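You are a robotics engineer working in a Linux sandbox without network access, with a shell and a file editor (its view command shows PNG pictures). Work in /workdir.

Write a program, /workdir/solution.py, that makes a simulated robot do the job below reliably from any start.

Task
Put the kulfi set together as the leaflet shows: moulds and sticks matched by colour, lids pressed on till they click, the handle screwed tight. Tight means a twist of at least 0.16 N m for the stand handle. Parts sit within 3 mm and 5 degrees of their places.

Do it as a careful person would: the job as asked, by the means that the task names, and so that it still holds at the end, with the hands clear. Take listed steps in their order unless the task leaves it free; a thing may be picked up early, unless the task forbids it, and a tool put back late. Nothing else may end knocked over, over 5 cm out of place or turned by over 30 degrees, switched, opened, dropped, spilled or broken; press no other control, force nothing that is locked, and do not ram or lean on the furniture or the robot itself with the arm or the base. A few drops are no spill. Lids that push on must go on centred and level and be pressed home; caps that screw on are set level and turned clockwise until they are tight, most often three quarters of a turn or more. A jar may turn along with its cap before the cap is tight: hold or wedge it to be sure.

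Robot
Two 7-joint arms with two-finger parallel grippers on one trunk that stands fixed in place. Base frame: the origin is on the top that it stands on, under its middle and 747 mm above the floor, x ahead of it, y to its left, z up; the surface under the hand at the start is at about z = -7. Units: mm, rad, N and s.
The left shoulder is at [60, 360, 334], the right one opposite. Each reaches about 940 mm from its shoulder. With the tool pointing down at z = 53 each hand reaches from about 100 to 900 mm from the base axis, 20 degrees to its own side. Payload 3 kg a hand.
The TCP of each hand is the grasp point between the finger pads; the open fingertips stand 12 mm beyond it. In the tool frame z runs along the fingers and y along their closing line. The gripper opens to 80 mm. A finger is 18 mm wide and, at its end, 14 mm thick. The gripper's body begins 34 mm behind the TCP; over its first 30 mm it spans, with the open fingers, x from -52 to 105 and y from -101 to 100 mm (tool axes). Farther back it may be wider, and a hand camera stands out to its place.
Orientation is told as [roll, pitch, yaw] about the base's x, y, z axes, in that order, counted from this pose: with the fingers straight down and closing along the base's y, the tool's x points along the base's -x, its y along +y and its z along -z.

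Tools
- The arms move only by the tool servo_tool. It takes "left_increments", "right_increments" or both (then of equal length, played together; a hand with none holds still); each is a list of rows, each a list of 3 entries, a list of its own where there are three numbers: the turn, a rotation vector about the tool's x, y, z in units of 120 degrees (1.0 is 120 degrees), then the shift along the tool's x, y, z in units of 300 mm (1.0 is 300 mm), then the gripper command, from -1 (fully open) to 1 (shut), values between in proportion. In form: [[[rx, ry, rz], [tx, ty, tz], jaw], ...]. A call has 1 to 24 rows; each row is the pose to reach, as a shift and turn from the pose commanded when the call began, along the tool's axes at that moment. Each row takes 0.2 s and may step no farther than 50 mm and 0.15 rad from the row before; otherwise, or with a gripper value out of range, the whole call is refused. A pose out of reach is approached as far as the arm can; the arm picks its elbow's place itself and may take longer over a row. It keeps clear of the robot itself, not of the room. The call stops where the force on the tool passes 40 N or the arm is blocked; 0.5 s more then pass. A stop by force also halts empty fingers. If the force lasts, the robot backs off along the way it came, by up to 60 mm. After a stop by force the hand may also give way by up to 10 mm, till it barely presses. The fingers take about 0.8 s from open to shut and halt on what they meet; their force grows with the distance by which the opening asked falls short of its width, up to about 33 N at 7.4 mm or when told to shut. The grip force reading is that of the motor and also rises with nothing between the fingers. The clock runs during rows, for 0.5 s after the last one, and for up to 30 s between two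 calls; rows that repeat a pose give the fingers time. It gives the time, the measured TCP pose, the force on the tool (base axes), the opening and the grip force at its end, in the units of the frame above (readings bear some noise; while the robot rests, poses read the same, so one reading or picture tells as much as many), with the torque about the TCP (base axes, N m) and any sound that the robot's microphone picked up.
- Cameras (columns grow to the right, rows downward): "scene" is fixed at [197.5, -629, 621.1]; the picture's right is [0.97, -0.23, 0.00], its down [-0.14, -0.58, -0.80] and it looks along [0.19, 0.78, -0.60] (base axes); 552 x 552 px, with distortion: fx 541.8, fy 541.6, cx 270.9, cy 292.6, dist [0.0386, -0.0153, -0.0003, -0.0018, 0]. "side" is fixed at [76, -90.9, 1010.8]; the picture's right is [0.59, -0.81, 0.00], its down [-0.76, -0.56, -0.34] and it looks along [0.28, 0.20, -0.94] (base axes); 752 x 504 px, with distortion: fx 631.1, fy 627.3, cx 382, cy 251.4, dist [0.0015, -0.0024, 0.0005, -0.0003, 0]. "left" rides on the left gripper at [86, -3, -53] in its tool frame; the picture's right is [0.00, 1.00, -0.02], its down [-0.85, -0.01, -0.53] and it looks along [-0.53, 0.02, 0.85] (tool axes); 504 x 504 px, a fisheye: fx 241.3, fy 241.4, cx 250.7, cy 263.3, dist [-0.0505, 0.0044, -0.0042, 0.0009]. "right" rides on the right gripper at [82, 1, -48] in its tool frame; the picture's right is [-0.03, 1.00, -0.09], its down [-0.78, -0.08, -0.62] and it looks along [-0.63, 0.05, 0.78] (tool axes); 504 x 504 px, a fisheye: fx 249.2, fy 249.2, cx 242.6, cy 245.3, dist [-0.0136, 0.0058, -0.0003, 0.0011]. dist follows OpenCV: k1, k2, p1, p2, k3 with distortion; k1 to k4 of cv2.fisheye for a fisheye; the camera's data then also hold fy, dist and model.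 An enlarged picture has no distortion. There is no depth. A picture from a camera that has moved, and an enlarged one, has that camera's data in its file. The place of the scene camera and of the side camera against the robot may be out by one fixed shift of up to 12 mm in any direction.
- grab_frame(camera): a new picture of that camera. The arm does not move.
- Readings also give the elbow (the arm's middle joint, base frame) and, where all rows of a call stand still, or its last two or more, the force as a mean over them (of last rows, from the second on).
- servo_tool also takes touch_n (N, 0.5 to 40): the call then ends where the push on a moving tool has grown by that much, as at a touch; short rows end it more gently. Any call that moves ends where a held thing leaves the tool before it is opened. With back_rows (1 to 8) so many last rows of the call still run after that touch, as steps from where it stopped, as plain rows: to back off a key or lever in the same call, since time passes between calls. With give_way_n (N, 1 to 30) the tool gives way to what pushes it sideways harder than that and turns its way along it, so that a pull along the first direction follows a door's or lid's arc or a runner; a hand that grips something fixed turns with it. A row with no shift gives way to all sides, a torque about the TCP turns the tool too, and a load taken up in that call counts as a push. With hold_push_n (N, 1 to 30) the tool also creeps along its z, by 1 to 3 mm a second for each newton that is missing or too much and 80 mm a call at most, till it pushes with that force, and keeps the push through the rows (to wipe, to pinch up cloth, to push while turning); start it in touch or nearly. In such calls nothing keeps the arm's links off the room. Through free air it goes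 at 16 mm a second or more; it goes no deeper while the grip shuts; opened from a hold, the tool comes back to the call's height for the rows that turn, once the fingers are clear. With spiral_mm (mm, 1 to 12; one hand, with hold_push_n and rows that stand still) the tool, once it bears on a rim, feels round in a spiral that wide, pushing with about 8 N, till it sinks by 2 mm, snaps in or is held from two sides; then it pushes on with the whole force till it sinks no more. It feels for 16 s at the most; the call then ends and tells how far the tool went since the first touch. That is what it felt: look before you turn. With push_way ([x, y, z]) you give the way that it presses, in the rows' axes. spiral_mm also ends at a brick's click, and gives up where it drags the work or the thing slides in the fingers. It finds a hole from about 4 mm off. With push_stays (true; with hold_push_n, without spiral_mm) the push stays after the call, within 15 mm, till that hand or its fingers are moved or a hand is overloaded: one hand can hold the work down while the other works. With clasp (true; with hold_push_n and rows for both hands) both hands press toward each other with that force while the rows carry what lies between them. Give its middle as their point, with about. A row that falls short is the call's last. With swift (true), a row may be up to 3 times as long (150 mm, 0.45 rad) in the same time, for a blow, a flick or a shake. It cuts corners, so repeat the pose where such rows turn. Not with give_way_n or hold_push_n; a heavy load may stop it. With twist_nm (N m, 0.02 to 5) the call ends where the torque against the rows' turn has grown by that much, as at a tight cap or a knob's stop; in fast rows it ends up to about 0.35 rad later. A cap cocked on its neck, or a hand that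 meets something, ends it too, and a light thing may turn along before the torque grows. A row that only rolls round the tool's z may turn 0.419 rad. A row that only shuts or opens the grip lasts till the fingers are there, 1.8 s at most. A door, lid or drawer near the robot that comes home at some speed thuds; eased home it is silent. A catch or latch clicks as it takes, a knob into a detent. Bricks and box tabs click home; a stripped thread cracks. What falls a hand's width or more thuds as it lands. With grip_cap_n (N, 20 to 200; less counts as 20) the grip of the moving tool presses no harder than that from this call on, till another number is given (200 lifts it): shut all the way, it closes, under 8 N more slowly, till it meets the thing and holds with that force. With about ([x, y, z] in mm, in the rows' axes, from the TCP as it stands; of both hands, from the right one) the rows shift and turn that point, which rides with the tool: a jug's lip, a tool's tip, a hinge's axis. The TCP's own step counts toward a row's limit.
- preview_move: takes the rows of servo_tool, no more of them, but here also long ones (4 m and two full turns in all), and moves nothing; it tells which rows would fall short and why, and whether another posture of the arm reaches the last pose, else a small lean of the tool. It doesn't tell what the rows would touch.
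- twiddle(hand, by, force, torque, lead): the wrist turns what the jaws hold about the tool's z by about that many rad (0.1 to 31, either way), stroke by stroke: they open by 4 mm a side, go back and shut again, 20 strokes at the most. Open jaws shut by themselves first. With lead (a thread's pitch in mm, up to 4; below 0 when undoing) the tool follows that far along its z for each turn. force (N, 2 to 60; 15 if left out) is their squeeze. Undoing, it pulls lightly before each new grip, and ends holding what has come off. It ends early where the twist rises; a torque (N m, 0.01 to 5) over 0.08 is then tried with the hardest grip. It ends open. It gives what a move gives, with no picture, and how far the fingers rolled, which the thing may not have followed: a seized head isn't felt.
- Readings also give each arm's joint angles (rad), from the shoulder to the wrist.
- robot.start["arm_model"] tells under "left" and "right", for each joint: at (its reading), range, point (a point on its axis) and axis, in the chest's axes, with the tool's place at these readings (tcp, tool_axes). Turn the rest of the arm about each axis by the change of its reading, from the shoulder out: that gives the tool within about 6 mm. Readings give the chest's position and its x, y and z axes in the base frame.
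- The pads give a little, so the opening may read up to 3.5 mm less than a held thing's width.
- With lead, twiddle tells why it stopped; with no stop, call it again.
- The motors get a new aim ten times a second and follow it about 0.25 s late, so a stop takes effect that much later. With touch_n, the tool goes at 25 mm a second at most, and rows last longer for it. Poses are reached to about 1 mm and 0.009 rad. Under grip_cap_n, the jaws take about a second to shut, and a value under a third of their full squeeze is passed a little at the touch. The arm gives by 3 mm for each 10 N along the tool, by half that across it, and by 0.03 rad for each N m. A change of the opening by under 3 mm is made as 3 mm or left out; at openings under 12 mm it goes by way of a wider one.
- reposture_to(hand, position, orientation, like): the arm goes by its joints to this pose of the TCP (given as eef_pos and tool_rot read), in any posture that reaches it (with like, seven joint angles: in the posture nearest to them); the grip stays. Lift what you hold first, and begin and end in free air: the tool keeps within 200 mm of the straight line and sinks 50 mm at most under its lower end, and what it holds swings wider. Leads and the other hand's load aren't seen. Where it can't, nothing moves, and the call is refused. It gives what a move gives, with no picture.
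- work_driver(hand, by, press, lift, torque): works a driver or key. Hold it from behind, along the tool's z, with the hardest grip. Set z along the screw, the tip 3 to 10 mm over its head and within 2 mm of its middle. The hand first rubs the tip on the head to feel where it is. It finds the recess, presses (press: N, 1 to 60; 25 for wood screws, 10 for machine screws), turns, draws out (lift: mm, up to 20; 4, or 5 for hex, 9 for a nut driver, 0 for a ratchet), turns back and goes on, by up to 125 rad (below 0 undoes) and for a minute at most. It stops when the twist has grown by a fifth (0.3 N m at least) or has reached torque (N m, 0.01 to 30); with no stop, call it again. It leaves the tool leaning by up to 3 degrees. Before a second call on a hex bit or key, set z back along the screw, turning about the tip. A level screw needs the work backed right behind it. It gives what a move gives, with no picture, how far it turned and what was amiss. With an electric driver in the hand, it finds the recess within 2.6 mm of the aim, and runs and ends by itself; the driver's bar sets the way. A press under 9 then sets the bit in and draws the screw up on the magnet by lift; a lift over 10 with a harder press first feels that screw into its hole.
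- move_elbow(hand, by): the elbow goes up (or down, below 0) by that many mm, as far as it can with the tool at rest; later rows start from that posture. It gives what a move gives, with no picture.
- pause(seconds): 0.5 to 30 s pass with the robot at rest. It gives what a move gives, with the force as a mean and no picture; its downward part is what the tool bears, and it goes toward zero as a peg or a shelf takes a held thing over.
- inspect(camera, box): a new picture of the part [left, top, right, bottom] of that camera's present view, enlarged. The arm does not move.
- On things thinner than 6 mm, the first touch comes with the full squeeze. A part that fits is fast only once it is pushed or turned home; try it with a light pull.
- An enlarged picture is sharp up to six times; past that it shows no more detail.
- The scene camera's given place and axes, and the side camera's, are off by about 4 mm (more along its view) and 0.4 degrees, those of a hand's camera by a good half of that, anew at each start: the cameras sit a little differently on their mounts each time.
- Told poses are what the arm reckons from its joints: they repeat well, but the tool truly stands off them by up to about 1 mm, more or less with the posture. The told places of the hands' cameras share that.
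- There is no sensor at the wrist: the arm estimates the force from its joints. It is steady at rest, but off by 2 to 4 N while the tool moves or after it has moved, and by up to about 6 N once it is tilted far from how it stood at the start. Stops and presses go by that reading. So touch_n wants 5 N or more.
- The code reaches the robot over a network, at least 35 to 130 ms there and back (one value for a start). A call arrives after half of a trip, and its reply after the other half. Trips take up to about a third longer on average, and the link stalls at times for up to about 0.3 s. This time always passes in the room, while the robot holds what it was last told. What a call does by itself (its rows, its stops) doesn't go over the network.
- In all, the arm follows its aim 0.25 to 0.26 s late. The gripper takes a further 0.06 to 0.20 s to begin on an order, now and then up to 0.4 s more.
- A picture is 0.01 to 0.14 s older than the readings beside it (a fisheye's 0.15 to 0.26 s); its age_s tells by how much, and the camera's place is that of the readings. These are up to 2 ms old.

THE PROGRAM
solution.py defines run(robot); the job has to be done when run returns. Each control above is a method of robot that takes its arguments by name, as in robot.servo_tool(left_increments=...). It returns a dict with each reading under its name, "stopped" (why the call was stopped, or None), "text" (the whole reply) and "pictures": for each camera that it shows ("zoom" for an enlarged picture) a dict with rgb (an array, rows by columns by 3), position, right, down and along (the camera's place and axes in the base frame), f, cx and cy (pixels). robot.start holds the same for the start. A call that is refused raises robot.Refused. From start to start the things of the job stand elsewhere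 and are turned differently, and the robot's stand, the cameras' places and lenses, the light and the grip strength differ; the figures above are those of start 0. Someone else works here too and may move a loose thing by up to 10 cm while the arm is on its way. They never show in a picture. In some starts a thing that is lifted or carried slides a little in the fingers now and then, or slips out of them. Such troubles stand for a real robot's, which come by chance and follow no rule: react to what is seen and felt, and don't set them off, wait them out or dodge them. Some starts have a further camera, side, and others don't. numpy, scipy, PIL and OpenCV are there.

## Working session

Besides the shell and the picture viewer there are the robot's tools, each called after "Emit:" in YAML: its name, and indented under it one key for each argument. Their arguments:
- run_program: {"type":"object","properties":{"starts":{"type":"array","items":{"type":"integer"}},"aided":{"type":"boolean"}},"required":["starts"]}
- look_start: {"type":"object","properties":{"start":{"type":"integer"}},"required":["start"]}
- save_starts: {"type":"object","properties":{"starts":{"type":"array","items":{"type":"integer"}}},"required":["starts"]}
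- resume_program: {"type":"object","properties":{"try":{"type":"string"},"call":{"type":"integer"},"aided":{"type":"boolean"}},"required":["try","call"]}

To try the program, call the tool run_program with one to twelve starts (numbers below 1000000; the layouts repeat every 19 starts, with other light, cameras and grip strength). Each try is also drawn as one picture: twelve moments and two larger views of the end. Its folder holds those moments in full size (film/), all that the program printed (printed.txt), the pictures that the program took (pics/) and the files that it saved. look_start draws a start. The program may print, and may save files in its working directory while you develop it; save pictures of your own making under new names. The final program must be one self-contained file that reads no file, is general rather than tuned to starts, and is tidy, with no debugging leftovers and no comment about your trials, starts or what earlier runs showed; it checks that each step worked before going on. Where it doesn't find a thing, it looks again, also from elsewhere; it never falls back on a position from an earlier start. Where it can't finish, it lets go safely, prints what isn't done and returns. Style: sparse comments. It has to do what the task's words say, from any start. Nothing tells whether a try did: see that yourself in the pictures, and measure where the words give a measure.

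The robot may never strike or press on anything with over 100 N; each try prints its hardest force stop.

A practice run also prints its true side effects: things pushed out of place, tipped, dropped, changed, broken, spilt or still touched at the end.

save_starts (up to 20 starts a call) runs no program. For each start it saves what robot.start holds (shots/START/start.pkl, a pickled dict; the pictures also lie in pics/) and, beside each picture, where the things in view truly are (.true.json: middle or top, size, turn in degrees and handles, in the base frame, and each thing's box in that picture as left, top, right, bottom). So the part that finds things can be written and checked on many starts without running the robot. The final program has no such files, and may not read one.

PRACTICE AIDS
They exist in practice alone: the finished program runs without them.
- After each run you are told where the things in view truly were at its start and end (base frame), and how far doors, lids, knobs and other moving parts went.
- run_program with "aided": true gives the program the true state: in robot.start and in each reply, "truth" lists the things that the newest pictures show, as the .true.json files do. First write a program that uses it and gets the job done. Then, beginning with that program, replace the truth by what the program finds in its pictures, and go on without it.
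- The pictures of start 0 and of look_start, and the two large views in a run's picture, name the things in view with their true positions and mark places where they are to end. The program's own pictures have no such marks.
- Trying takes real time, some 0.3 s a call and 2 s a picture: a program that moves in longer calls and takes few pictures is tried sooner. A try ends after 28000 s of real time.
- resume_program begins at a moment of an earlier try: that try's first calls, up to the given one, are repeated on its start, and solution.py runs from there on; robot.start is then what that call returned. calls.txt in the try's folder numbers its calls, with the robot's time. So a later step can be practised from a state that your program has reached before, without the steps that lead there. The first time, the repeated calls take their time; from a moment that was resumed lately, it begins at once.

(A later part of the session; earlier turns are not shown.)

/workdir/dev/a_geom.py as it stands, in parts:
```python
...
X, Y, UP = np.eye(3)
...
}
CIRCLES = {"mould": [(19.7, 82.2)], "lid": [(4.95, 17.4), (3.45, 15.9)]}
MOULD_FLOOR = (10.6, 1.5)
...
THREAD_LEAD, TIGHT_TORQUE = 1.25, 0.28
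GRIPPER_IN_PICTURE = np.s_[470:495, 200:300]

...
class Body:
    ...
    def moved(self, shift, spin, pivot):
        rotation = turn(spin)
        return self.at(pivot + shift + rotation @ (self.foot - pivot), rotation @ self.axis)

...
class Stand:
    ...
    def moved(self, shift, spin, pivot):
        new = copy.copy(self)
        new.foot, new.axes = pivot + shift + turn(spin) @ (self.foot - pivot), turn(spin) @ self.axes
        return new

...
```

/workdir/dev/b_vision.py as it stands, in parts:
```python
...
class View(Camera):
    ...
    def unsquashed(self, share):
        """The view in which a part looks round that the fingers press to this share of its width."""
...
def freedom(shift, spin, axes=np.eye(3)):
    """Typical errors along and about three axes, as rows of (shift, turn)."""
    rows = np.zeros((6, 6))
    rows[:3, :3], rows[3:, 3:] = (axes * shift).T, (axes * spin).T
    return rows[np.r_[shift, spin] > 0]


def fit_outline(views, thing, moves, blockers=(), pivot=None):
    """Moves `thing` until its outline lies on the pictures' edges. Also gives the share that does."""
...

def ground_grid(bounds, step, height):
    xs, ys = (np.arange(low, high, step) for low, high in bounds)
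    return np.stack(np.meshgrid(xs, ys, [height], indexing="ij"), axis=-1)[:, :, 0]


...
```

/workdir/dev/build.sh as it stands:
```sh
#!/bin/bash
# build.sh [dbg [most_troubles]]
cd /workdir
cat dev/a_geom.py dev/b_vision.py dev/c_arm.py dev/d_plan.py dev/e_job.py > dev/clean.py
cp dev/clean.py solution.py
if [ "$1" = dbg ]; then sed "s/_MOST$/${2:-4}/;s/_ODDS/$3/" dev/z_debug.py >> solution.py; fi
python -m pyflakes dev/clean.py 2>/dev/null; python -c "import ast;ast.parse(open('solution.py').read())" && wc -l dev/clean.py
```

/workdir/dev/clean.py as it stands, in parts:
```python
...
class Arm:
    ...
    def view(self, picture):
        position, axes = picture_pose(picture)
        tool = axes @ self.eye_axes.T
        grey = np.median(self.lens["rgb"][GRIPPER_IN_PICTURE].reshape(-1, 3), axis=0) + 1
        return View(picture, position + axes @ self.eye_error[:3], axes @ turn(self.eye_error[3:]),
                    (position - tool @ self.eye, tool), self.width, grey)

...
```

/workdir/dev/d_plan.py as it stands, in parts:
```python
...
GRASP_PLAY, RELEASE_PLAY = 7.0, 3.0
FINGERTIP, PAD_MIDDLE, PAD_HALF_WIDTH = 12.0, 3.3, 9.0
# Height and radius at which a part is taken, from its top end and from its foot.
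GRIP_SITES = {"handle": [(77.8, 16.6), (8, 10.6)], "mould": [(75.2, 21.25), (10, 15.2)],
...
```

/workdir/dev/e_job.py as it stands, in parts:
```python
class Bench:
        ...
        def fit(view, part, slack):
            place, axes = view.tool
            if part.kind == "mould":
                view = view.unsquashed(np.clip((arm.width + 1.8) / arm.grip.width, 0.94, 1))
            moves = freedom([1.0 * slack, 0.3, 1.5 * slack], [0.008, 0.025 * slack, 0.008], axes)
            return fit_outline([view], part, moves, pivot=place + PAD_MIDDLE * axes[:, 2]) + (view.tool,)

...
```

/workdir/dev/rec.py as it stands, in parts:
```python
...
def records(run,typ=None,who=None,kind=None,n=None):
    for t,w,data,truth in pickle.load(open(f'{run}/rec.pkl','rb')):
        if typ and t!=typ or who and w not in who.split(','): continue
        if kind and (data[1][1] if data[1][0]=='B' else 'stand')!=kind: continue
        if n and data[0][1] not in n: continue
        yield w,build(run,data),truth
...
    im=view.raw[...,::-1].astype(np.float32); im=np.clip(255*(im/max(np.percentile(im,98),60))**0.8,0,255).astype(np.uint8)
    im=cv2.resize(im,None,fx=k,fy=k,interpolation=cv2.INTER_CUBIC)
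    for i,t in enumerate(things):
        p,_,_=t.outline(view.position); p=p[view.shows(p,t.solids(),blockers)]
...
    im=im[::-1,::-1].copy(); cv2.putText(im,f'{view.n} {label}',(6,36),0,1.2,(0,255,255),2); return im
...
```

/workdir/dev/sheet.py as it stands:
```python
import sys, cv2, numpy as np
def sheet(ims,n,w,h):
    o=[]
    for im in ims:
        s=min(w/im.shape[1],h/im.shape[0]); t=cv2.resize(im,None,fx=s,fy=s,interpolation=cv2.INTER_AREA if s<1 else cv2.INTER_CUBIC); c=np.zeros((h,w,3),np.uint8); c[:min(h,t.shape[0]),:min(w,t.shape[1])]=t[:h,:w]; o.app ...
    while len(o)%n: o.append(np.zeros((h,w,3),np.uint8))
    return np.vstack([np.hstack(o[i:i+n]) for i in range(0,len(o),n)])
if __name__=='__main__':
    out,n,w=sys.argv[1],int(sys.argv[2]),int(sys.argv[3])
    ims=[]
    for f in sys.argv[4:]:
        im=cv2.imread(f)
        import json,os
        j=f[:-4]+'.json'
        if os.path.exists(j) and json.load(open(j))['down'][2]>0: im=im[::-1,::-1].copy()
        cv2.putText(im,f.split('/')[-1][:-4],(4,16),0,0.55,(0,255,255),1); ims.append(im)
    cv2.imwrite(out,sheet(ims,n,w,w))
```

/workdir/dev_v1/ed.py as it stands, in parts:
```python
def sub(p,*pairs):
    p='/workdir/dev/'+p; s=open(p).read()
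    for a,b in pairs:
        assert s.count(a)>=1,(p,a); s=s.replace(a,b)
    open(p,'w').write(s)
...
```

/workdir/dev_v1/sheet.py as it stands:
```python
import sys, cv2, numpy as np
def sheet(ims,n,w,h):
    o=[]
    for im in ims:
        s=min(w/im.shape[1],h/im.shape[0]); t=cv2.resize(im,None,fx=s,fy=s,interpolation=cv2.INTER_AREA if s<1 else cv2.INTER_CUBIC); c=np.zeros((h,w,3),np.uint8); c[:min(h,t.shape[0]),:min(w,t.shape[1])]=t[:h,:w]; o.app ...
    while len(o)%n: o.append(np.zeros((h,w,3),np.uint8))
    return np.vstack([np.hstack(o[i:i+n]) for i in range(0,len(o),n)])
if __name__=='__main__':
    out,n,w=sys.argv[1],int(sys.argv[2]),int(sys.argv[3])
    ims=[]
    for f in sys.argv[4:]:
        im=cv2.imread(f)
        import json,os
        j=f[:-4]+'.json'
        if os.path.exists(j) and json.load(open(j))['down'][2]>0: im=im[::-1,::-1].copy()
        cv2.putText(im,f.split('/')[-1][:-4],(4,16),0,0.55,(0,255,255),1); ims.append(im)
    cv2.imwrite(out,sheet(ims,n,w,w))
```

```bash
cd /workdir && sed -n 90,162p dev/b_vision.py; cat dev/z_debug.py; cat dev/ed.py dev/ev.sh dev/t8.py dev/why.py dev/sv.py
```

```text
        return view

    def mask(self, colour, least=0.0, slack=1.0):
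        hue, saturation, value = cv2.split(self.hsv)
        if colour == "white":
            return ((saturation < 0.16 * slack) & (value > 40)).astype(np.float32)
        middle, width, floor = HUES[colour]
        near = np.abs((hue - middle + 180) % 360 - 180) < width * slack
        return (near & (saturation > max(floor, least) / slack) & (saturation * value > 5)).astype(np.float32)

    def shows(self, points, own, blockers):
        shown = (sample(self.free, self.project(points)) > 0.99) & ~self.behind_hand(points)
        steps = np.r_[0.4, 0.8, 1.3, np.arange(2, 12), np.arange(12, 200, 2.5)]
        for body in own:
            shown &= self.passes(points, body, -0.12, steps) | body.contains(points, -0.8)
        for body in blockers:
            shown &= self.passes(points, body, 0.0, steps)
        return shown

    def passes(self, points, body, grow, steps):
        """Whether the line of sight to each point misses the body."""
        way = unit(self.position - points)
        clear = np.linalg.norm(np.cross(body.centre - points, way), axis=1) > np.hypot(body.radius, body.height / 2)
        rows = np.flatnonzero(~clear)
        steps = np.minimum(steps, np.linalg.norm(self.position - points[rows], axis=1)[:, None])
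        clear[rows] = ~body.contains(points[rows, None] + steps[..., None] * way[rows, None], grow).any(1)
        return clear

    def edges(self, thing, blockers, reach):
        """The strongest edges across the outline: its points and normals, their offsets in mm and weights."""
        points, tangents, colours = thing.outline(self.position)
        keep = self.shows(points, thing.solids(), blockers)
        points, tangents, colours = points[keep], tangents[keep], colours[keep]
        normals = unit(np.cross(tangents, points - self.position))
        pixel = self.pixel_size(thing.centre)
        step = pixel / 2
        offsets = np.arange(-reach - 3 * pixel, reach + 3 * pixel, step)
        lines = points[:, None] + normals[:, None] * offsets[:, None]
        strips = [self.project(lines + tangents[:, None] * pixel * k) for k in (0, -1.5, 1.5)]
        profile = np.mean([sample(self.rgb, strip) for strip in strips], axis=0)
        slope = np.linalg.norm(profile[:, 2:] - profile[:, :-2], axis=-1)
        before, here, after = slope[:, :-2], slope[:, 1:-1], slope[:, 2:]
        place = offsets[2:-2] + step * np.clip((after - before) / (2 * (2 * here - before - after) + 1e-6), -1, 1)
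        tinted = np.zeros(profile.shape[:2], np.float32)
        for colour in set(colours):
            near = cv2.dilate(self.mask(colour, slack=1.3), np.ones((5, 5)))
            tinted[colours == colour] = sample(near * self.free, strips[0][colours == colour])
        weight = np.maximum(here - 0.8, 0)
        weight = weight / (weight + 3) * ((here >= before) & (here > after)) * tinted[:, 2:-2]
        best = np.argsort(-weight, axis=1)[:, :6]
        return points, normals, np.take_along_axis(place, best, 1), np.take_along_axis(weight, best, 1)

    def pixel_size(self, point):
        across = unit(np.cross(point - self.position, self.axes[:, 1]))
        return 1 / np.linalg.norm(self.project(point + across) - self.project(point))


def freedom(shift, spin, axes=np.eye(3)):
    """Typical errors along and about three axes, as rows of (shift, turn)."""
    rows = np.zeros((6, 6))
    rows[:3, :3], rows[3:, 3:] = (axes * shift).T, (axes * spin).T
    return rows[np.r_[shift, spin] > 0]


def fit_outline(views, thing, moves, blockers=(), pivot=None):
    """Moves `thing` until its outline lies on the pictures' edges. Also gives the share that does."""
    pivot = thing.centre if pivot is None else pivot
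    fine = max(0.15 if len(views) == 1 else 0.3, 0.7 * min(view.pixel_size(thing.centre) for view in views))
    spread = np.linalg.norm(moves[:, :3], axis=1).max() + 50 * np.linalg.norm(moves[:, 3:], axis=1).max()
    random = np.random.default_rng(0)
    state = np.zeros(len(moves))

    def placed():


# ---------------------------------------------------------------- debug wrappers (never in the final file)
import pickle, time, traceback
np.set_printoptions(suppress=True, precision=1, linewidth=200)
_D = dict(n=0, t=0.0, log=[], rec=[], job=None, truth=None)
def _log(*a): _D['log'].append(f"[{_D['n']} {_D['t']:.0f}s] " + ' '.join(str(x) for x in a))
def _plain(o):
    if isinstance(o, Body): return ('B', o.kind, o.colour, o.scale, o.foot, o.axis)
    if isinstance(o, Stand): return ('S', o.foot, o.axes, o.scale, o.colours, set(o.fitted))
    if isinstance(o, View): return ('V', o._n, o._pic, o.position, o.axes, o.tool, o.opening, o._grey)
    if isinstance(o, (list, tuple)): return [_plain(x) for x in o]
    return o
class _Spy:
    def __init__(s, r): s._r = r; s.start = r.start; s.Refused = r.Refused
    def __getattr__(s, name):
        f = getattr(s._r, name)
        def call(**kw):
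            if _D.get('drop') and name == 'servo_tool': _drop(kw)
            r = f(**kw); _D['n'] += 1; _D['t'] = r.get('time', _D['t'])
            if r.get('truth'): _D['truth'] = r['truth']
            heard = [l for l in r['text'].split('\n') if 'heard' in l or 'rolled' in l or 'out of reach' in l]
            if 'out of reach' in r['text'] or name == 'reposture_to': heard += [r[k + '_joint angles'] for k in ('left', 'right')] + [r[k + '_eef_pos'] for k in ('left', 'right')]
            st = r.get('stopped')
            st = st and 'as much as was asked' not in st and st.split('; the commanded')[0]
            if heard or st: _log('  !!', name, st or '', heard)
            return r
        return call
_RNG = np.random.default_rng()
def _drop(kw):
    arm, left = _D['drop']; rows = kw.get(arm.side + '_increments')
    if rows is None: return
    if not arm.held: _D['drop'] = None
    elif left < len(rows):
        for row in rows[left:]: row[2] = 1 - (arm.width + 6) / 40
        _D['drop'] = None; _log('DROP', arm.held, arm.place)
    else: _D['drop'] = arm, left - len(rows)
_vi = View.__init__
def _view_init(s, picture, position, axes, tool, opening, grey):
    _vi(s, picture, position, axes, tool, opening, grey); s._n = _D['n']; s._grey = grey
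    s._pic = {k: v for k, v in picture.items() if k != 'rgb'}
View.__init__ = _view_init
def _true(b):
    T = [t for t in _D['truth'] or [] if t['name'].endswith(b.kind if isinstance(b, Body) else 'stand')]
    if not T: return ''
    t = min(T, key=lambda t: np.linalg.norm(np.array(t['centre']) - b.centre)); d = b.centre - t['centre']
    return f" err{d if isinstance(b, Body) else d[:2]} tt{t['tilt']}" if np.linalg.norm(d[:2]) < 20 else ''
_fit = fit_outline
def fit_outline(view, thing, moves, blockers=(), pivot=None):
    out, q = _fit(view, thing, moves, blockers, pivot)
    who = [f.name for f in traceback.extract_stack()[:-1] if f.name[0] != '<' and f.name != 'fit'][-1]
    if who == 'refined' or (who == 'locate_held' and view[0].fisheye is not None): return out, q
    view = view[0]
    _D['rec'].append(('fit', who, _plain([view, thing, moves, blockers, pivot, out, q]), _D['truth']))
    ex = f"tilt{np.degrees(np.linalg.norm(swing(thing.axis, out.axis))):.1f}/{np.degrees(np.arccos(min(1,out.axis[2]))):.1f}" if isinstance(out, Body) else f"yaw{np.degrees(out.yaw - thing.yaw):.1f}"
    if who != 'calibrate' and who != 'spot_stand': _log('  fit', who, thing if isinstance(thing, Body) else 'stand', f"q{q:.2f} d{out.centre - thing.centre} {ex}{_true(out)}")
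    return out, q
def _wrap(cls, name, before=None, after=None):
    f = getattr(cls, name)
    def g(s, *a, **k):
        if before: before(s, *a, **k)
        t0 = time.process_time(); r = f(s, *a, **k); _D['cpu'] = time.process_time() - t0
        if after: after(s, r, *a, **k)
        return r
    setattr(cls, name, g)
_wrap(Arm, 'feel', after=lambda s, r, place, force=8, gentle=0: (r or gentle) and _log('  feel', force, 'touch' if r else 'free', 'left over', s.measured[0] - place, 'F', np.array(s.reply[s.side + '_contact_force'])))
_wrap(Arm, 'set_jaws', after=lambda s, r, o: o == 0 and _log('  width', s.width, 'q', np.round(s.joints, 2).tolist()))
_wrap(Job, 'choose', after=lambda s, p, kind: _log('PLAN', p.part, p.part.foot, f'az{p.part.axis[2]:.2f}', p.arm.side, f"lean{np.degrees(p.grip.lean):.0f} w{p.grip.width:.1f} cost{p.cost:.1f}/{p.start.cost:.1f} cpu{_D['cpu']:.0f}"))
_wrap(Job, 'fit_in', before=lambda s, arm, ring: _log(' SEAT', arm.held, ring, 'q', np.round(arm.joints, 2).tolist()))
_wrap(Job, 'set_down', before=lambda s, arm, spot: _log(' STAGE', arm.held, spot.foot, 'q', np.round(arm.joints, 2).tolist()))
_wrap(Job, 'calibrate', after=lambda s, r: _log('CALIB', s.stand.foot, f"dia{178 * s.stand.scale:.1f} yaw{np.degrees(s.stand.yaw):.1f}", *[np.r_[a.eye_error[:3], 1000 * a.eye_error[3:]] for a in s.arms]))
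def _surveyed(s, r):
    _D['rec'].append(('survey', '', _plain([s.views, s.stand, s.loose, dict(s.wanted()), s.middle]), _D['truth']))
    _log('SURVEY', len(s.views), 'views', len(s.loose), 'of', sum(s.wanted().values()), f"cpu{_D['cpu']:.0f} stand", s.stand.foot, '|', ' '.join(f"{p.colour[0]}{p.kind[0]}{'~' if p in s.unsure else ''}{p.centre[0]:.0f},{p.centre[1]:.0f}" for p in s.loose))
_wrap(Job, 'survey', after=_surveyed)
_wrap(Job, 'book', after=lambda s, r, p: _log('  BOOK', p, 'loose' if p in s.loose else 'home', p.foot - s.stand.seat(p.kind, s.stand.ring_at(p)).foot, f'tilt{np.degrees(p.tilt):.1f}', _true(p)))
def _refined(s, r, o):
    _D['rec'].append(('refined', '', _plain([s.views, s.model, s.blockers, o, r]), _D['truth']))
    _log('  refined', s.model, len(s.views), *[f'{b[0]:.2f}({a[0]:.2f}){b[1].centre.round()}t{np.degrees(b[1].tilt):.0f}' for a, b in sorted(zip(o, r), key=lambda x: -x[1][0])[:3]])
_wrap(PartSearch, 'refined', after=_refined)
def _fetched(s, r, plan):
    k = plan.part.kind
    if plan.arm.held and plan.part.upright and _D.get('n' + k, 0) < 3 and _RNG.random() < _DROP.get(k, 0):
        _D['n' + k] = _D.get('n' + k, 0) + 1 + 2 * (k == 'handle'); _D['drop'] = plan.arm, int(_RNG.integers(0, 32))
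_wrap(Job, 'fetch', after=_fetched)
_DROP = dict(_ODDS)
_adj = adjust
def adjust(stand, sightings):
    _D['rec'].append(('adjust', '', _plain([stand, sightings]), _D['truth'])); return _adj(stand, sightings)
def _trouble_init(s, m): Exception.__init__(s, m); _log('TROUBLE', m)
Trouble.__init__ = _trouble_init
Job.MOST_TROUBLES = _MOST
_run = run
def run(robot):
    try: _run(_Spy(robot))
    except Exception: _log(traceback.format_exc()); print(traceback.format_exc()[-700:])
    finally:
        open('log.txt', 'w').write('\n'.join(_D['log']) + '\n'); pickle.dump(_D['rec'], open('rec.pkl', 'wb'))
        print('calls', _D['n'], 'time', _D['t'])
def sub(p,*pairs):
    p='/workdir/dev/'+p; s=open(p).read()
    for a,b in pairs:
        assert s.count(a)>=1,(p,a); s=s.replace(a,b)
    open(p,'w').write(s)
def func(p,name,text,indent=4):
    """replace a def (method if indent=4) by text"""
    import re
    p='/workdir/dev/'+p; s=open(p).read()
    m=list(re.finditer(r'^'+' '*indent+r'def '+name+r'\(.*\n(?:(?:'+' '*(indent+1)+r'.*)?\n)*',s,re.M)); assert len(m)==1,(name,len(m)); m=m[0]
    old=m.group(0); tail=old[len(old.rstrip('\n')):]
    open(p,'w').write(s[:m.start()]+(text.strip('\n')+tail if text else '')+s[m.end():])
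#!/bin/bash
# ev.sh run [from to]: compact event list
awk -v a=${2:-0} -v b=${3:-99999} '{n=substr($1,2)+0} n>=a && n<=b' $1/log.txt | grep -E "PLAN|TROUBLE|DROP|STAGE|BOOK|!!|NUDGE|PASS|Error|File" | grep -v "snap\|fingers rolled\|slipped out\|left the tool\|^.*servo_tool  \['heard: thud'\]$" | sed -E 's/^\[([0-9]+) [0-9]+s\] */\1 /; s/ q \[.*//; s/ cpu.*//; s/ w[0-9.]+ / /; s/ az1.00//; s/ home .*/ home/; s/ +/ /g; s/\.[0-9]?([] ])/\1/g; s/(pink|yellow|green|white|blue) (mould|lid|stick|handle)/\1-\2/; s/hand out of reach, approached as far as the arm can: row[0-9, ]*//; s/!! servo_tool//; s/ err.*//' | cut -c1-${W:-110} | awk '{k=$0; sub(/^[0-9]+ /,"",k); if(k!=p && k!=pp) print; pp=p; p=k}'
# offline planner test on the first survey of runs:  t8.py runs...
from rec import *
import time,types
np.set_printoptions(suppress=True,precision=0,linewidth=200)
def job(run,k=0):
    s=int(run.split('start')[1]); st=pickle.load(open(f'shots/{s%19}/start.pkl','rb'))
    J=Job(types.SimpleNamespace(start=st))
    d=[r for r in pickle.load(open(f'{run}/rec.pkl','rb')) if r[0]=='survey'][k]; (V,stand,loose,wanted,mid),truth=build(run,d[2]),d[3]
    for v in V: v.mask_hand()
    J.stand,J.loose,J.views,J.middle=stand,loose,V,mid; J.truth=truth; J.want=wanted
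    for p in loose: J.note_socket(p)
    sp=J.spot_stand; J.travel=lambda *a:None; J.overview=lambda a:None
    def fake(v): J.stand=stand; return True
    J.spot_stand=fake; J.find_stand(); J.spot_stand=sp; J.middle=mid
    return J
def play(J,kinds=ORDER,once=False):
    o=[]; J.bring=lambda *a:None; J.locate_held=lambda a:False; J.locate_stand=lambda *a:None
    def fi(arm,ring): J.stand.fitted.add((arm.held.kind,ring)); o.append(f'>{ring}')
    def sd(arm,spot): J.loose.append(spot); o.append(f'>{"" if spot.upright else "~"}{spot.foot[:2]}')
    J.fit_in,J.set_down=fi,sd
    try:
      for kind in kinds:
        while J.stand.vacant(kind) and len(o)<70:
            n=len(J.stand.fitted)
            p=J.choose(kind); J.loose.remove(p.part); a=p.arm; a.grip=p.grip; a.held=p.part; a.look=lambda:None
            o.append(f" {kind[0]}:{a.side[0]}{np.degrees(p.grip.lean):.0f}({p.cost:.1f})")
            try: J.deliver(a)
            finally: a.held=None
            if once and len(J.stand.fitted)>n: return ''.join(o)
    except Trouble as e: o.append(' TROUBLE '+str(e))
    return ''.join(o)
if __name__=='__main__':
  for run in sys.argv[1:]:
    J=job(run); t0=time.time()
    st,fa=find_parts(J.views,J.want,J.stand,J.bounds(),[]); print(run,J.middle,len(st),len(fa),'%.1fs'%(time.time()-t0)); J.loose=st+fa
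    t0=time.time(); print('  ',play(J),'%.1fs'%(time.time()-t0))
from t8 import *
def why(J,part,arm,grip,P=None):
    P=P or J.planner(); relief=P.relief(part)
    spins=np.radians(np.arange(0,360,7.5))+np.arctan2(part.axis[1],part.axis[0])
    axes=turn(swing(UP,part.axis))@turn(np.outer(spins,UP))@tool_axes(0,grip.lean); places=part.foot-axes@grip.foot
    play=GRASP_PLAY if part in P.bodies else RELEASE_PLAY
    F,R=(places[:,None]+pts@axes.swapaxes(1,2) for pts in arm.surface(grip.width+play))
    pen=relief.penalty(F,R); out=np.array(['.']*len(spins))
    out[np.isfinite(pen)]=[str(min(int(p),9)) for p in pen[np.isfinite(pen)]]
    for lift,c in ((170,'H'),(70,'h'),(0,'r')):
        j,e=arm.reach(places+lift*UP,axes); out[e<=0]='o'
    for lift,c in ((170,'H'),(70,'h'),(0,'r')):
        j,e=arm.chain.inverse(places+lift*UP,axes); out[e<=0]=c
        sp=np.minimum(j-arm.chain.low,arm.chain.high-j); out[sp[:,6]<.3]='7'
    balls=arm.chain.wrist_points(j); ok=np.char.isdigit(out)
    out[ok&(relief.wrist_room(balls)<=0)]='w'
    out[ok&(relief.HALF_WIDTH-50-np.abs(balls[...,1]-J.middle[1]).max(1)<=0)]='a'
    out[~np.isfinite(pen)]='.'; out[~relief.admits(R)]=','
    return ''.join(out)
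def table(J,part,arms=None):
    print(part,part.foot)
    for arm in arms or J.arms:
        for g in grips(part): print(' ',arm.side[0],'%4.0f'%np.degrees(g.lean),int(g.final),why(J,part,arm,g))
if __name__=='__main__':
    J=job(sys.argv[1]); print(J.middle,J.stand.colours,J.stand.yaw); print(play(J))
    kind=[k for k in ORDER if J.stand.vacant(k)][0]
    for p in J.loose:
        if p.kind==kind: table(J,p); break
    for r in J.stand.ready(kind)[:int(sys.argv[2])]: table(J,J.stand.seat(kind,r))
# sv.py run:k:x,y ... crops of survey views around a point, with found parts
from t8 import *
ims=[]
for a in sys.argv[1:]:
    run,k,*xy=a.split(':'); run='runs/'+run.replace('_','_start')
    if k[0]=='n':
        for w,(v,thing,moves,bl,pivot,out,q),truth in list(records(run,'fit',n=[int(k[1:])]))[:1]: ims.append(overlay(v,[out],bl,f'{a[:6]} q{q:.2f}'))
        continue
    d=[r for r in pickle.load(open(f'{run}/rec.pkl','rb')) if r[0]=='survey'][int(k)]; V,stand,loose,_,mid=build(run,d[2]); p=np.r_[eval(xy[0]),30]
    v=max(V,key=lambda v:unit(v.position-p)[2]*sample(v.free,v.project(p[None]))[0]); u=(v.project(p)+.5)*3
    im=overlay(v,loose,k=3,cols=[(0,255,0)],r=0)[::-1,::-1].copy(); im=cv2.getRectSubPix(im,(520,520),tuple(u))[::-1,::-1].copy(); cv2.putText(im,a,(6,24),0,.8,(0,255,255),2); ims.append(im)
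cv2.imwrite('my/a.png',sheet(ims,min(4,len(ims)),390,390))
```

View /workdir/start0/pics/000_side.png

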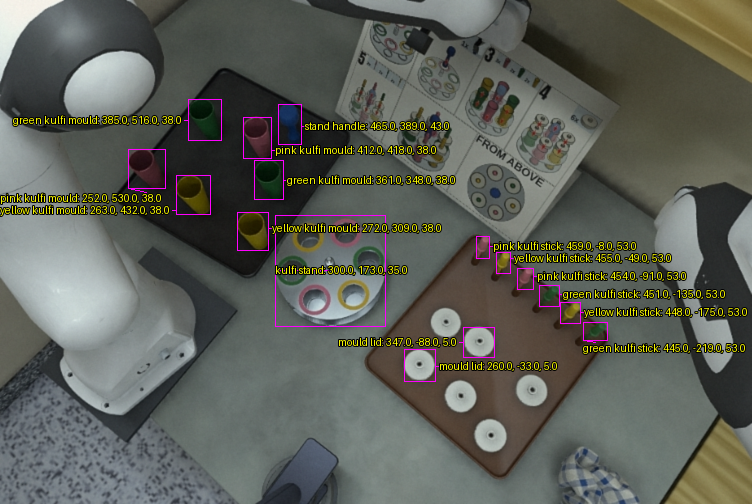

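```bash
cd /workdir && ls runs | tr '\n' ' '; echo; for r in runs/0{09,10,11,12,13,14,15,16}_*; do [ -f $r/log.txt ] && grep -H "slipped\|not where" $r/log.txt | cut -c1-130 | head -8; done; cat dev/rec.py
```

```text
002_start0 003_start0 004_start0 005_start0 006_start0 007_start0 008_start0 008_start10 008_start12 008_start13 008_start17 008_start2 008_start5 008_start6 009_start0 009_start13 009_start6 010_start0 011_start0 012_start0 012_start10 012_start12 012_start17 012_start2 012_start5 013_start0 014_start0 015_start1 015_start11 015_start13 015_start16 015_start3 015_start6 016_start1 016_start17 016_start2 017_start12 017_start17 017_start4 017_start7 017_start8 017_start9 
runs/012_start10/log.txt:[464 789s] TROUBLE the white lid is not where it was
runs/012_start12/log.txt:[215 421s] TROUBLE the yellow mould is not where it was
runs/012_start12/log.txt:[292 525s] TROUBLE the yellow mould is not where it was
runs/012_start12/log.txt:[406 694s] TROUBLE the yellow mould is not where it was
runs/012_start2/log.txt:[342 564s] TROUBLE the green mould slipped out of the fingers
runs/012_start2/log.txt:[387 622s] TROUBLE the green mould is not where it was
runs/012_start2/log.txt:[432 682s] TROUBLE the green mould is not where it was
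runs/012_start2/log.txt:[478 745s] TROUBLE the green mould is not where it was
runs/015_start1/log.txt:[207 380s] TROUBLE the pink mould is not where it was
runs/015_start1/log.txt:[509 878s] TROUBLE the pink mould is not where it was
runs/015_start1/log.txt:[894 1489s] TROUBLE the stand is not where it was
runs/015_start11/log.txt:[212 398s] TROUBLE the green mould is not where it was
runs/015_start11/log.txt:[802 1324s] TROUBLE the green stick slipped out of the fingers
runs/015_start11/log.txt:[974 1592s] TROUBLE the stand is not where it was
runs/015_start13/log.txt:[212 434s] TROUBLE the pink mould is not where it was
runs/015_start13/log.txt:[930 1660s] TROUBLE the stand is not where it was
runs/015_start16/log.txt:[522 886s] TROUBLE the white lid is not where it was
runs/015_start3/log.txt:[958 1424s] TROUBLE the yellow stick slipped out of the fingers
runs/015_start6/log.txt:[753 1215s] TROUBLE the stand is not where it was
runs/015_start6/log.txt:[797 1270s] TROUBLE the stand is not where it was
runs/015_start6/log.txt:[874 1371s] TROUBLE the stand is not where it was
# offline access to rec.pkl of debug runs
import sys,glob,pickle; sys.path.insert(0,'/workdir/dev')
import clean; from clean import *
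from sheet import sheet
np.set_printoptions(suppress=True,precision=2,linewidth=200)
import json,functools
@functools.cache
def index(run):
    o={}
    for f in sorted(glob.glob(f'{run}/pics/*.json')):
        if 'true' not in f: d=json.load(open(f)); o[key(d)]=f[:-4]+'png'
    return o
def key(d): return tuple(round(float(x),3) for x in [*d['position'],d['f'],d['cx'],d.get('age_s',0)])
def image(run,pic):
    return cv2.imread(index(run)[key(pic)])[...,::-1].copy()
def build(run,o):
    if isinstance(o,tuple) and o and o[0]=='B': return Body(*o[1:])
    if isinstance(o,tuple) and o and o[0]=='S':
        s=Stand(o[1],0,o[3],o[4]); s.axes=o[2]; s.fitted=o[5]; return s
    if isinstance(o,tuple) and o and o[0]=='V':
        pic=dict(o[2]); pic['rgb']=cv2.imdecode(pic['enc'],1) if 'enc' in pic else image(run,pic)
        v=View(pic,*o[3:]); v.n=o[1]; v.raw=pic['rgb']; return v
    if isinstance(o,list): return [build(run,x) for x in o]
    return o
def records(run,typ=None,who=None,kind=None,n=None):
    for t,w,data,truth in pickle.load(open(f'{run}/rec.pkl','rb')):
        if typ and t!=typ or who and w not in who.split(','): continue
        if kind and (data[1][1] if data[1][0]=='B' else 'stand')!=kind: continue
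        if n and data[0][1] not in n: continue
        yield w,build(run,data),truth
def overlay(view,things,blockers=(),label='',k=2,r=2,cols=((0,255,0),(0,0,255),(255,255,0))):
    im=view.raw[...,::-1].astype(np.float32); im=np.clip(255*(im/max(np.percentile(im,98),60))**0.8,0,255).astype(np.uint8)
    im=cv2.resize(im,None,fx=k,fy=k,interpolation=cv2.INTER_CUBIC)
    for i,t in enumerate(things):
        p,_,_=t.outline(view.position); p=p[view.shows(p,t.solids(),blockers)]
        for u,v in (view.project(p)+.5)*k-.5: cv2.circle(im,(int(round(u)),int(round(v))),r,cols[i%len(cols)],-1)
    im=im[::-1,::-1].copy(); cv2.putText(im,f'{view.n} {label}',(6,36),0,1.2,(0,255,255),2); return im
if __name__=='__main__':
    # rec.py run n1,n2,.. [ncols width]
    run=sys.argv[1]; ns=[int(x) for x in sys.argv[2].split(',')]; ims=[]
    for w,(v,thing,moves,bl,pivot,out,q),truth in records(run,'fit',n=ns):
        ims.append(overlay(v,[out],bl,f'{w} q{q:.2f}'))
    n,w=(int(sys.argv[3]),int(sys.argv[4])) if len(sys.argv)>3 else (3,520)
    cv2.imwrite('my/a.png',sheet(ims,min(n,len(ims)),w,w))
```

```bash
cd /workdir && export OMP_NUM_THREADS=1 && grep -H "fit locate_held" runs/01[5-7]_*/log.txt | awk '{for(i=1;i<=NF;i++) if($i ~ /^q0/){q=substr($i,2)+0; if(q<0.72 && $0 !~ /handle/) print}}' | sed 's/runs\///; s/\/log.txt//; s/fit locate_held//' | cut -c1-120 | awk '{k=$1; sub(/:.*/,"",k); c[k]++; if(c[k]<=9) print}'
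```

```text
015_start3:[754 1175s]    yellow stick q0.45 d[-0.1 -0.4  1.3] tilt1.1/1.1 err[-0.7  0.3 26.6] tt1
015_start3:[756 1176s]    yellow stick q0.44 d[ 0.2  0.2 -1. ] tilt4.2/50.0
015_start3:[756 1176s]    yellow stick q0.33 d[0.1 0.  1.6] tilt0.9/33.5
015_start3:[756 1176s]    yellow stick q0.28 d[1.2 4.  9.2] tilt2.8/25.7
015_start3:[756 1176s]    yellow stick q0.37 d[-0.2 -1.3  4.9] tilt3.1/8.3 err[ 1.5  7.4 31. ] tt1
015_start3:[756 1176s]    yellow stick q0.52 d[-0.3 -1.4  6.9] tilt4.7/4.7 err[-0.9 -0.7 32.2] tt1
015_start3:[756 1176s]    yellow stick q0.51 d[ 0.8  3.6 -3.3] tilt4.1/7.4 err[-1.9 -3.7 22.9] tt1
015_start3:[756 1176s]    yellow stick q0.33 d[ 0.7  3.9 -6.2] tilt5.7/17.3 err[ -4.1 -11.2  22.6] tt1
015_start3:[756 1176s]    yellow stick q0.30 d[-0.1  1.1  8.6] tilt2.6/36.9
017_start12:[699 1217s]    pink mould q0.68 d[ 0.  0. -0.] tilt0.1/0.3 err[ 0.5  0.3 -0.2] tt0
017_start12:[702 1218s]    pink mould q0.70 d[1.3 1.5 1.3] tilt0.9/0.2 err[ 0.1 -0.1 -0.4] tt0
017_start12:[856 1482s]    green mould q0.59 d[-2.3  2.8  2.3] tilt4.3/3.7 err[ 12.1 -13.5  -4. ] tt32
017_start12:[859 1483s]    green mould q0.68 d[-0.4  0.4 -0.2] tilt1.0/7.5 err[ 10.7 -12.1  -3.8] tt32
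017_start12:[865 1495s]    green mould q0.65 d[-0.2  0.4 -0.2] tilt0.6/0.8 err[ 10.6 -12.   -1.9] tt24
017_start12:[868 1496s]    green mould q0.69 d[ 0.7 -0.8 -0.4] tilt2.0/31.9 err[-0.9  2.8  3. ] tt24
017_start12:[872 1506s]    green mould q0.63 d[-0.3  0.4 -0.3] tilt0.7/0.6 err[ 10.5 -11.7  -2. ] tt24
017_start12:[875 1507s]    green mould q0.67 d[-0.1 -0.  -0. ] tilt0.3/33.0 err[-1.3  3.3  4.4] tt24
017_start12:[881 1515s]    green mould q0.67 d[ 0.4 -0.8  0.5] tilt1.3/1.5 err[ 11.5 -12.5  -1.8] tt23
017_start4:[219 420s]    pink mould q0.40 d[-0.9  0.6 -0.4] tilt0.9/1.5 err[-1.4 -2.9  0.4] tt5
017_start4:[222 421s]    pink mould q0.41 d[ 0.4  0.3 -0.4] tilt0.8/2.9 err[ 6.2 -3.4 -4.4] tt5
017_start4:[226 430s]    pink mould q0.44 d[-0.7  0.7 -0.5] tilt0.9/1.0 err[-0.6 -2.6  0.5] tt5
017_start4:[229 431s]    pink mould q0.41 d[0.6 0.4 0.1] tilt0.5/4.9 err[10.1 -3.9 -5.6] tt5
017_start4:[235 442s]    pink mould q0.49 d[ 0.3  0.5 -0.2] tilt0.5/0.4 err[-0.5 -2.4 -0.3] tt4
017_start4:[238 443s]    pink mould q0.44 d[ 0.8  0.2 -0.3] tilt0.4/3.7 err[ 7.  -3.4 -4.7] tt4
017_start4:[244 454s]    pink mould q0.49 d[ 0.5  0.3 -0.3] tilt0.5/0.5 err[-0.6 -1.7 -0.2] tt4
017_start4:[247 455s]    pink mould q0.52 d[ 0.9  0.1 -0.2] tilt0.7/0.8 err[-0.9 -1.3  0.1] tt4
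017_start4:[295 525s]    pink mould q0.59 d[-0.9 -0.6  0.5] tilt1.2/2.8 err[ 1.  -0.2 -0.2] tt5
017_start8:[261 473s]    pink mould q0.71 d[ 0.3 -0.5  0.2] tilt0.5/0.4 err[-0.2 -0.2 -0.1] tt0
017_start8:[264 474s]    pink mould q0.71 d[ 0.7 -0.4 -0. ] tilt0.4/0.4 err[-0.  -0.4 -0.3] tt0
017_start8:[268 483s]    pink mould q0.69 d[ 0.2 -0.3 -0.3] tilt0.3/0.3 err[ 0.5 -0.8 -0.2] tt1
017_start8:[271 484s]    pink mould q0.66 d[ 0.5 -0.2  0.2] tilt0.6/0.1 err[ 0.4 -0.7 -0.1] tt1
017_start8:[421 721s]    green mould q0.13 d[ 1.7 -0.1  0.4] tilt1.5/1.6 err[ 3.8  0.1 72.6] tt0
017_start8:[424 723s]    green mould q0.30 d[ 1.7  0.1 -5. ] tilt2.2/19.6 err[-10.5   0.2  66.5] tt0
017_start8:[639 1094s]    yellow mould q0.43 d[ 0.1 -1.1  0.3] tilt1.1/83.5 err[0.5 2.8 6.6] tt92
```

```bash
cd /workdir && export OMP_NUM_THREADS=1 && python dev/sv.py 017_4:n219 017_4:n244 017_12:n856 017_12:n868 017_8:n421 017_8:n639 017_8:n642 015_3:n754 && grep -A12 "^\[41[0-9] " runs/017_start8/log.txt | cut -c1-150 | head -30
```

```text
[410 704s]   width 43.0 q [0.86, 0.97, 0.41, 1.36, -0.51, 0.69, 0.26]
[417 714s]   fit locate_held green mould q0.94 d[0.6 0.2 0.1] tilt0.1/0.3 err[ 1.5  0.3 -0.7] tt0
[417 714s]   fit locate_stand stand q0.98 d[-0.2  0.8  0. ] yaw-0.5 err[0.4 0.4] tt0
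[417 714s]  SEAT green mould 2 q [0.94, 0.24, 0.31, 1.94, -0.34, 0.93, 1.44]
[418 715s] DROP green mould [290.9 214.9 273.7]
[419 720s]   !! servo_tool  ['heard: thud']
[421 721s]   fit locate_held green mould q0.13 d[ 1.7 -0.1  0.4] tilt1.5/1.6 err[ 3.8  0.1 72.6] tt0
[424 723s]   fit locate_held green mould q0.30 d[ 1.7  0.1 -5. ] tilt2.2/19.6 err[-10.5   0.2  66.5] tt0
[425 723s]   fit locate_stand stand q0.95 d[-0.4  0.5  0. ] yaw0.1 err[0. 1.] tt0
[426 726s] TROUBLE the green mould slipped out of the fingers
[460 764s]   refined yellow mould 6 0.90(0.86)[396. 273.  22.]t92 0.70(0.83)[398. 270.  22.]t98 0.65(0.82)[401. 273.  23.]t97
[460 764s]   refined green mould 6 0.83(0.75)[289. 218.  50.]t6 0.81(0.70)[290. 212.  48.]t4 0.67(0.68)[288. 206.  50.]t18
[460 764s] SURVEY 6 views 16 of 16 cpu13 stand [335.  163.4  -1.1] | ym306,466 pm264,360 wl250,-35 wl338,-197 wl351,-0 wl253,-104 wl361,-96 wl235,-183
[480 802s]   refined yellow mould 3 0.80(0.70)[396. 274.  24.]t94 0.62(0.79)[397. 273.  31.]t79 0.61(0.80)[402. 274.  26.]t96
[480 802s]   BOOK yellow mould loose [17.6 85.9 20.6] tilt93.7  err[0.1 0.2 0.6] tt94
[504 840s]   refined green mould 3 0.84(0.70)[290. 216.  50.]t0 0.79(0.64)[290. 215.  50.]t2 0.67(0.67)[285. 221.  53.]t10
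[504 840s]   BOOK green mould loose [-0.9  3.4  0.3] tilt0.2  err[0.4 1.  0.2] tt0
[504 840s] PLAN pink mould [264.1 360.4   2.9] az1.00 left lean36 w45.5 cost1.4/0.8 cpu1
```

View /workdir/my/a.png

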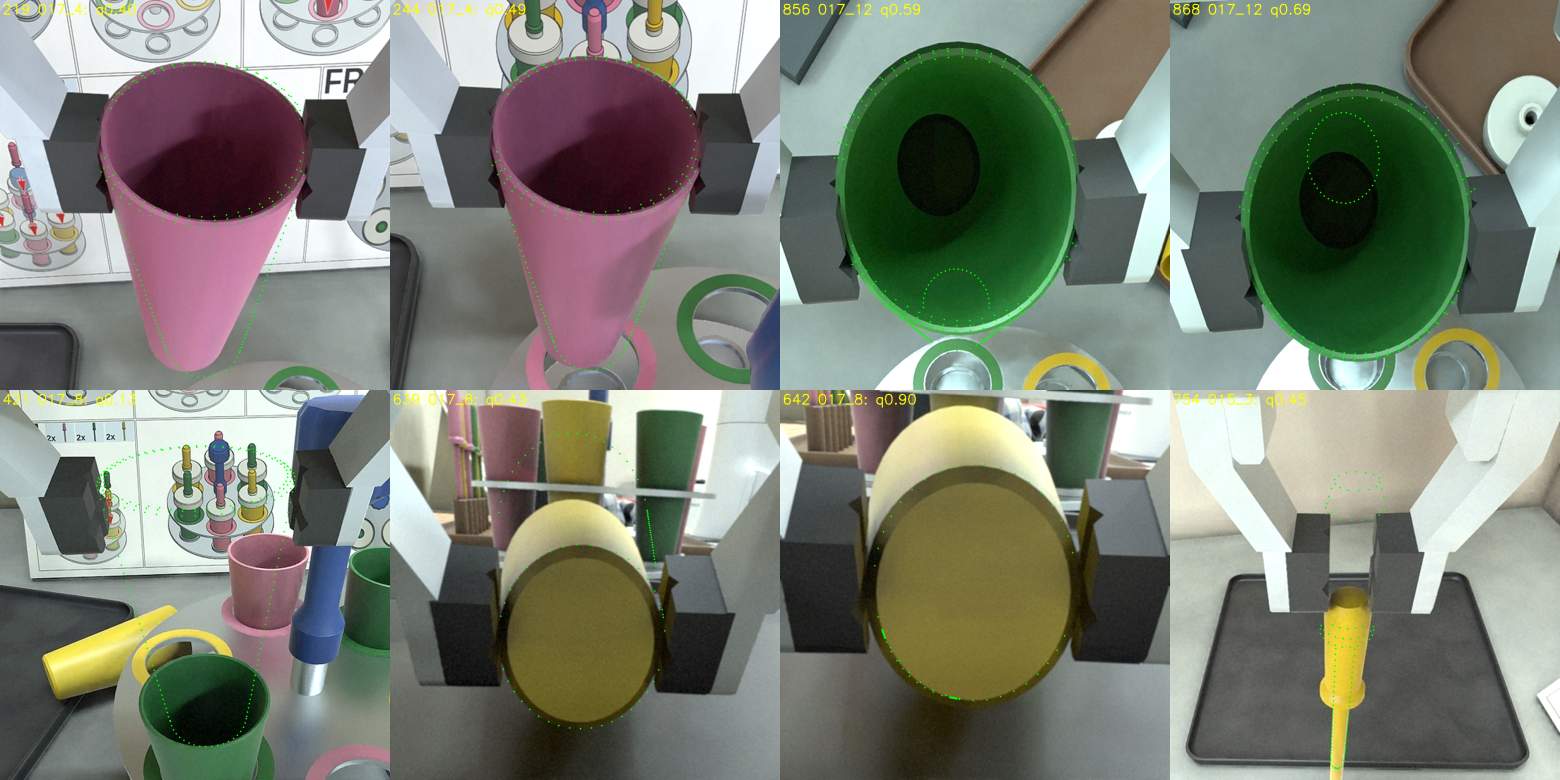

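```bash
cd /workdir && export OMP_NUM_THREADS=1 && cat > /tmp/e1.py <<'EOF'
import sys; sys.path.insert(0,'/workdir/dev')
from ed import *
sub('a_geom.py',('''CIRCLES = {"mould": [(19.7, 82.2)], "lid": [(4.95, 17.4), (3.45, 15.9)]}''','''CIRCLES = {"mould": [(19.7, 82.2), (11.8, 0)], "lid": [(4.95, 17.4), (3.45, 15.9), (21.9, 0)]}'''))
sub('b_vision.py',('''def ground_grid(''','''def fit_held(view, part, squash, slack):
    """Fits a part that is between the fingers, which may press it to a share of its width."""
    place, axes = view.tool
    moves = freedom(slack * np.array([1, 0.3, 1.5]), slack * np.array([0.012, 0.025, 0.012]), axes)
    return fit_outline([view.unsquashed(squash)], part, moves, pivot=place + PAD_MIDDLE * axes[:, 2])


def search_held(view, part, squash):
    """Finds a held part that may have slid out along its axis and swung round between the fingers."""
    place, axes = view.tool
    guesses = [part.moved(-slide * part.axis, 0 * UP, place).moved(0, angle * axes[:, 1], place)
               for angle in np.arange(-0.8, 0.9, 0.16) for slide in np.arange(0, part.height / 3, 8)]
    for count, slack in ((6, 3.5), (3, 3.5), (1, 1.5)):
        fits = sorted((fit_held(view, guess, squash, slack) for guess in guesses), key=lambda fit: -fit[1])[:count]
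        guesses = [fit[0] for fit in fits]
    return fits[0]


def ground_grid('''))
sub('d_plan.py',('FINGERTIP, PAD_MIDDLE, PAD_HALF_WIDTH = 12.0, 3.3, 9.0\n',''))
sub('a_geom.py',('GRIPPER_IN_PICTURE =','FINGERTIP, PAD_MIDDLE, PAD_HALF_WIDTH = 12.0, 3.3, 9.0\nGRIPPER_IN_PICTURE ='))
EOF
python /tmp/e1.py && dev/build.sh && cat > dev/t12.py <<'EOF'
from rec import *
import time
ims=[]
for a in sys.argv[1:]:
    run,n=a.split(':'); run='runs/'+run.replace('_','_start')
    for w,(v,thing,moves,bl,pivot,out,q),truth in list(records(run,'fit',n=[int(n)]))[:1]:
        t0=time.time(); p,q2=search_held(v,thing,1.0)
        T=[t for t in truth if t['name'].endswith(p.kind)]; t=min(T,key=lambda t:np.linalg.norm(np.array(t['centre'])-p.centre))
        print(a,f'{q:.2f}->{q2:.2f}',p.centre-t['centre'],f'tilt{np.degrees(p.tilt):.0f}/{t["tilt"]} {time.time()-t0:.1f}s')
        ims.append(overlay(v,[p],bl,f'{a[:6]} q{q2:.2f}'))
cv2.imwrite('my/a.png',sheet(ims,min(4,len(ims)),390,390))
EOF
python dev/t12.py 017_4:219 017_4:244 017_12:856 017_12:868 017_8:421 017_8:639 017_8:642 015_3:754 017_12:699 017_8:268 017_4:295 017_12:990
```

```text
1601 dev/clean.py
017_4:219 0.40->0.85 [ 0.21 -0.24 -0.34] tilt5/5 3.3s
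017_4:244 0.49->0.90 [-0.16 -0.04 -0.35] tilt4/4 3.2s
017_12:856 0.59->0.80 [ 1.21 -0.68 -2.04] tilt30/32 3.1s
017_12:868 0.69->0.78 [ 0.93 -1.31 -1.82] tilt23/24 3.1s
017_8:421 0.13->0.35 [-18.21   2.11  51.52] tilt29/0 3.1s
017_8:639 0.43->0.77 [-0.72  1.43 -7.4 ] tilt104/92 2.2s
017_8:642 0.90->0.81 [-0.69 10.16 -4.23] tilt105/92 2.4s
015_3:754 0.45->0.96 [-0.71  0.27  0.23] tilt1/1 2.4s
017_12:699 0.68->0.68 [ 0.61  0.4  -0.07] tilt0/0 3.4s
017_8:268 0.69->0.68 [-0.15 -0.06  0.23] tilt1/1 3.2s
017_4:295 0.59->0.84 [ 0.21  0.33 -0.29] tilt5/5 3.3s
017_12:990 0.65->0.94 [ 0.01 -0.18 -0.86] tilt23/23 3.3s
```

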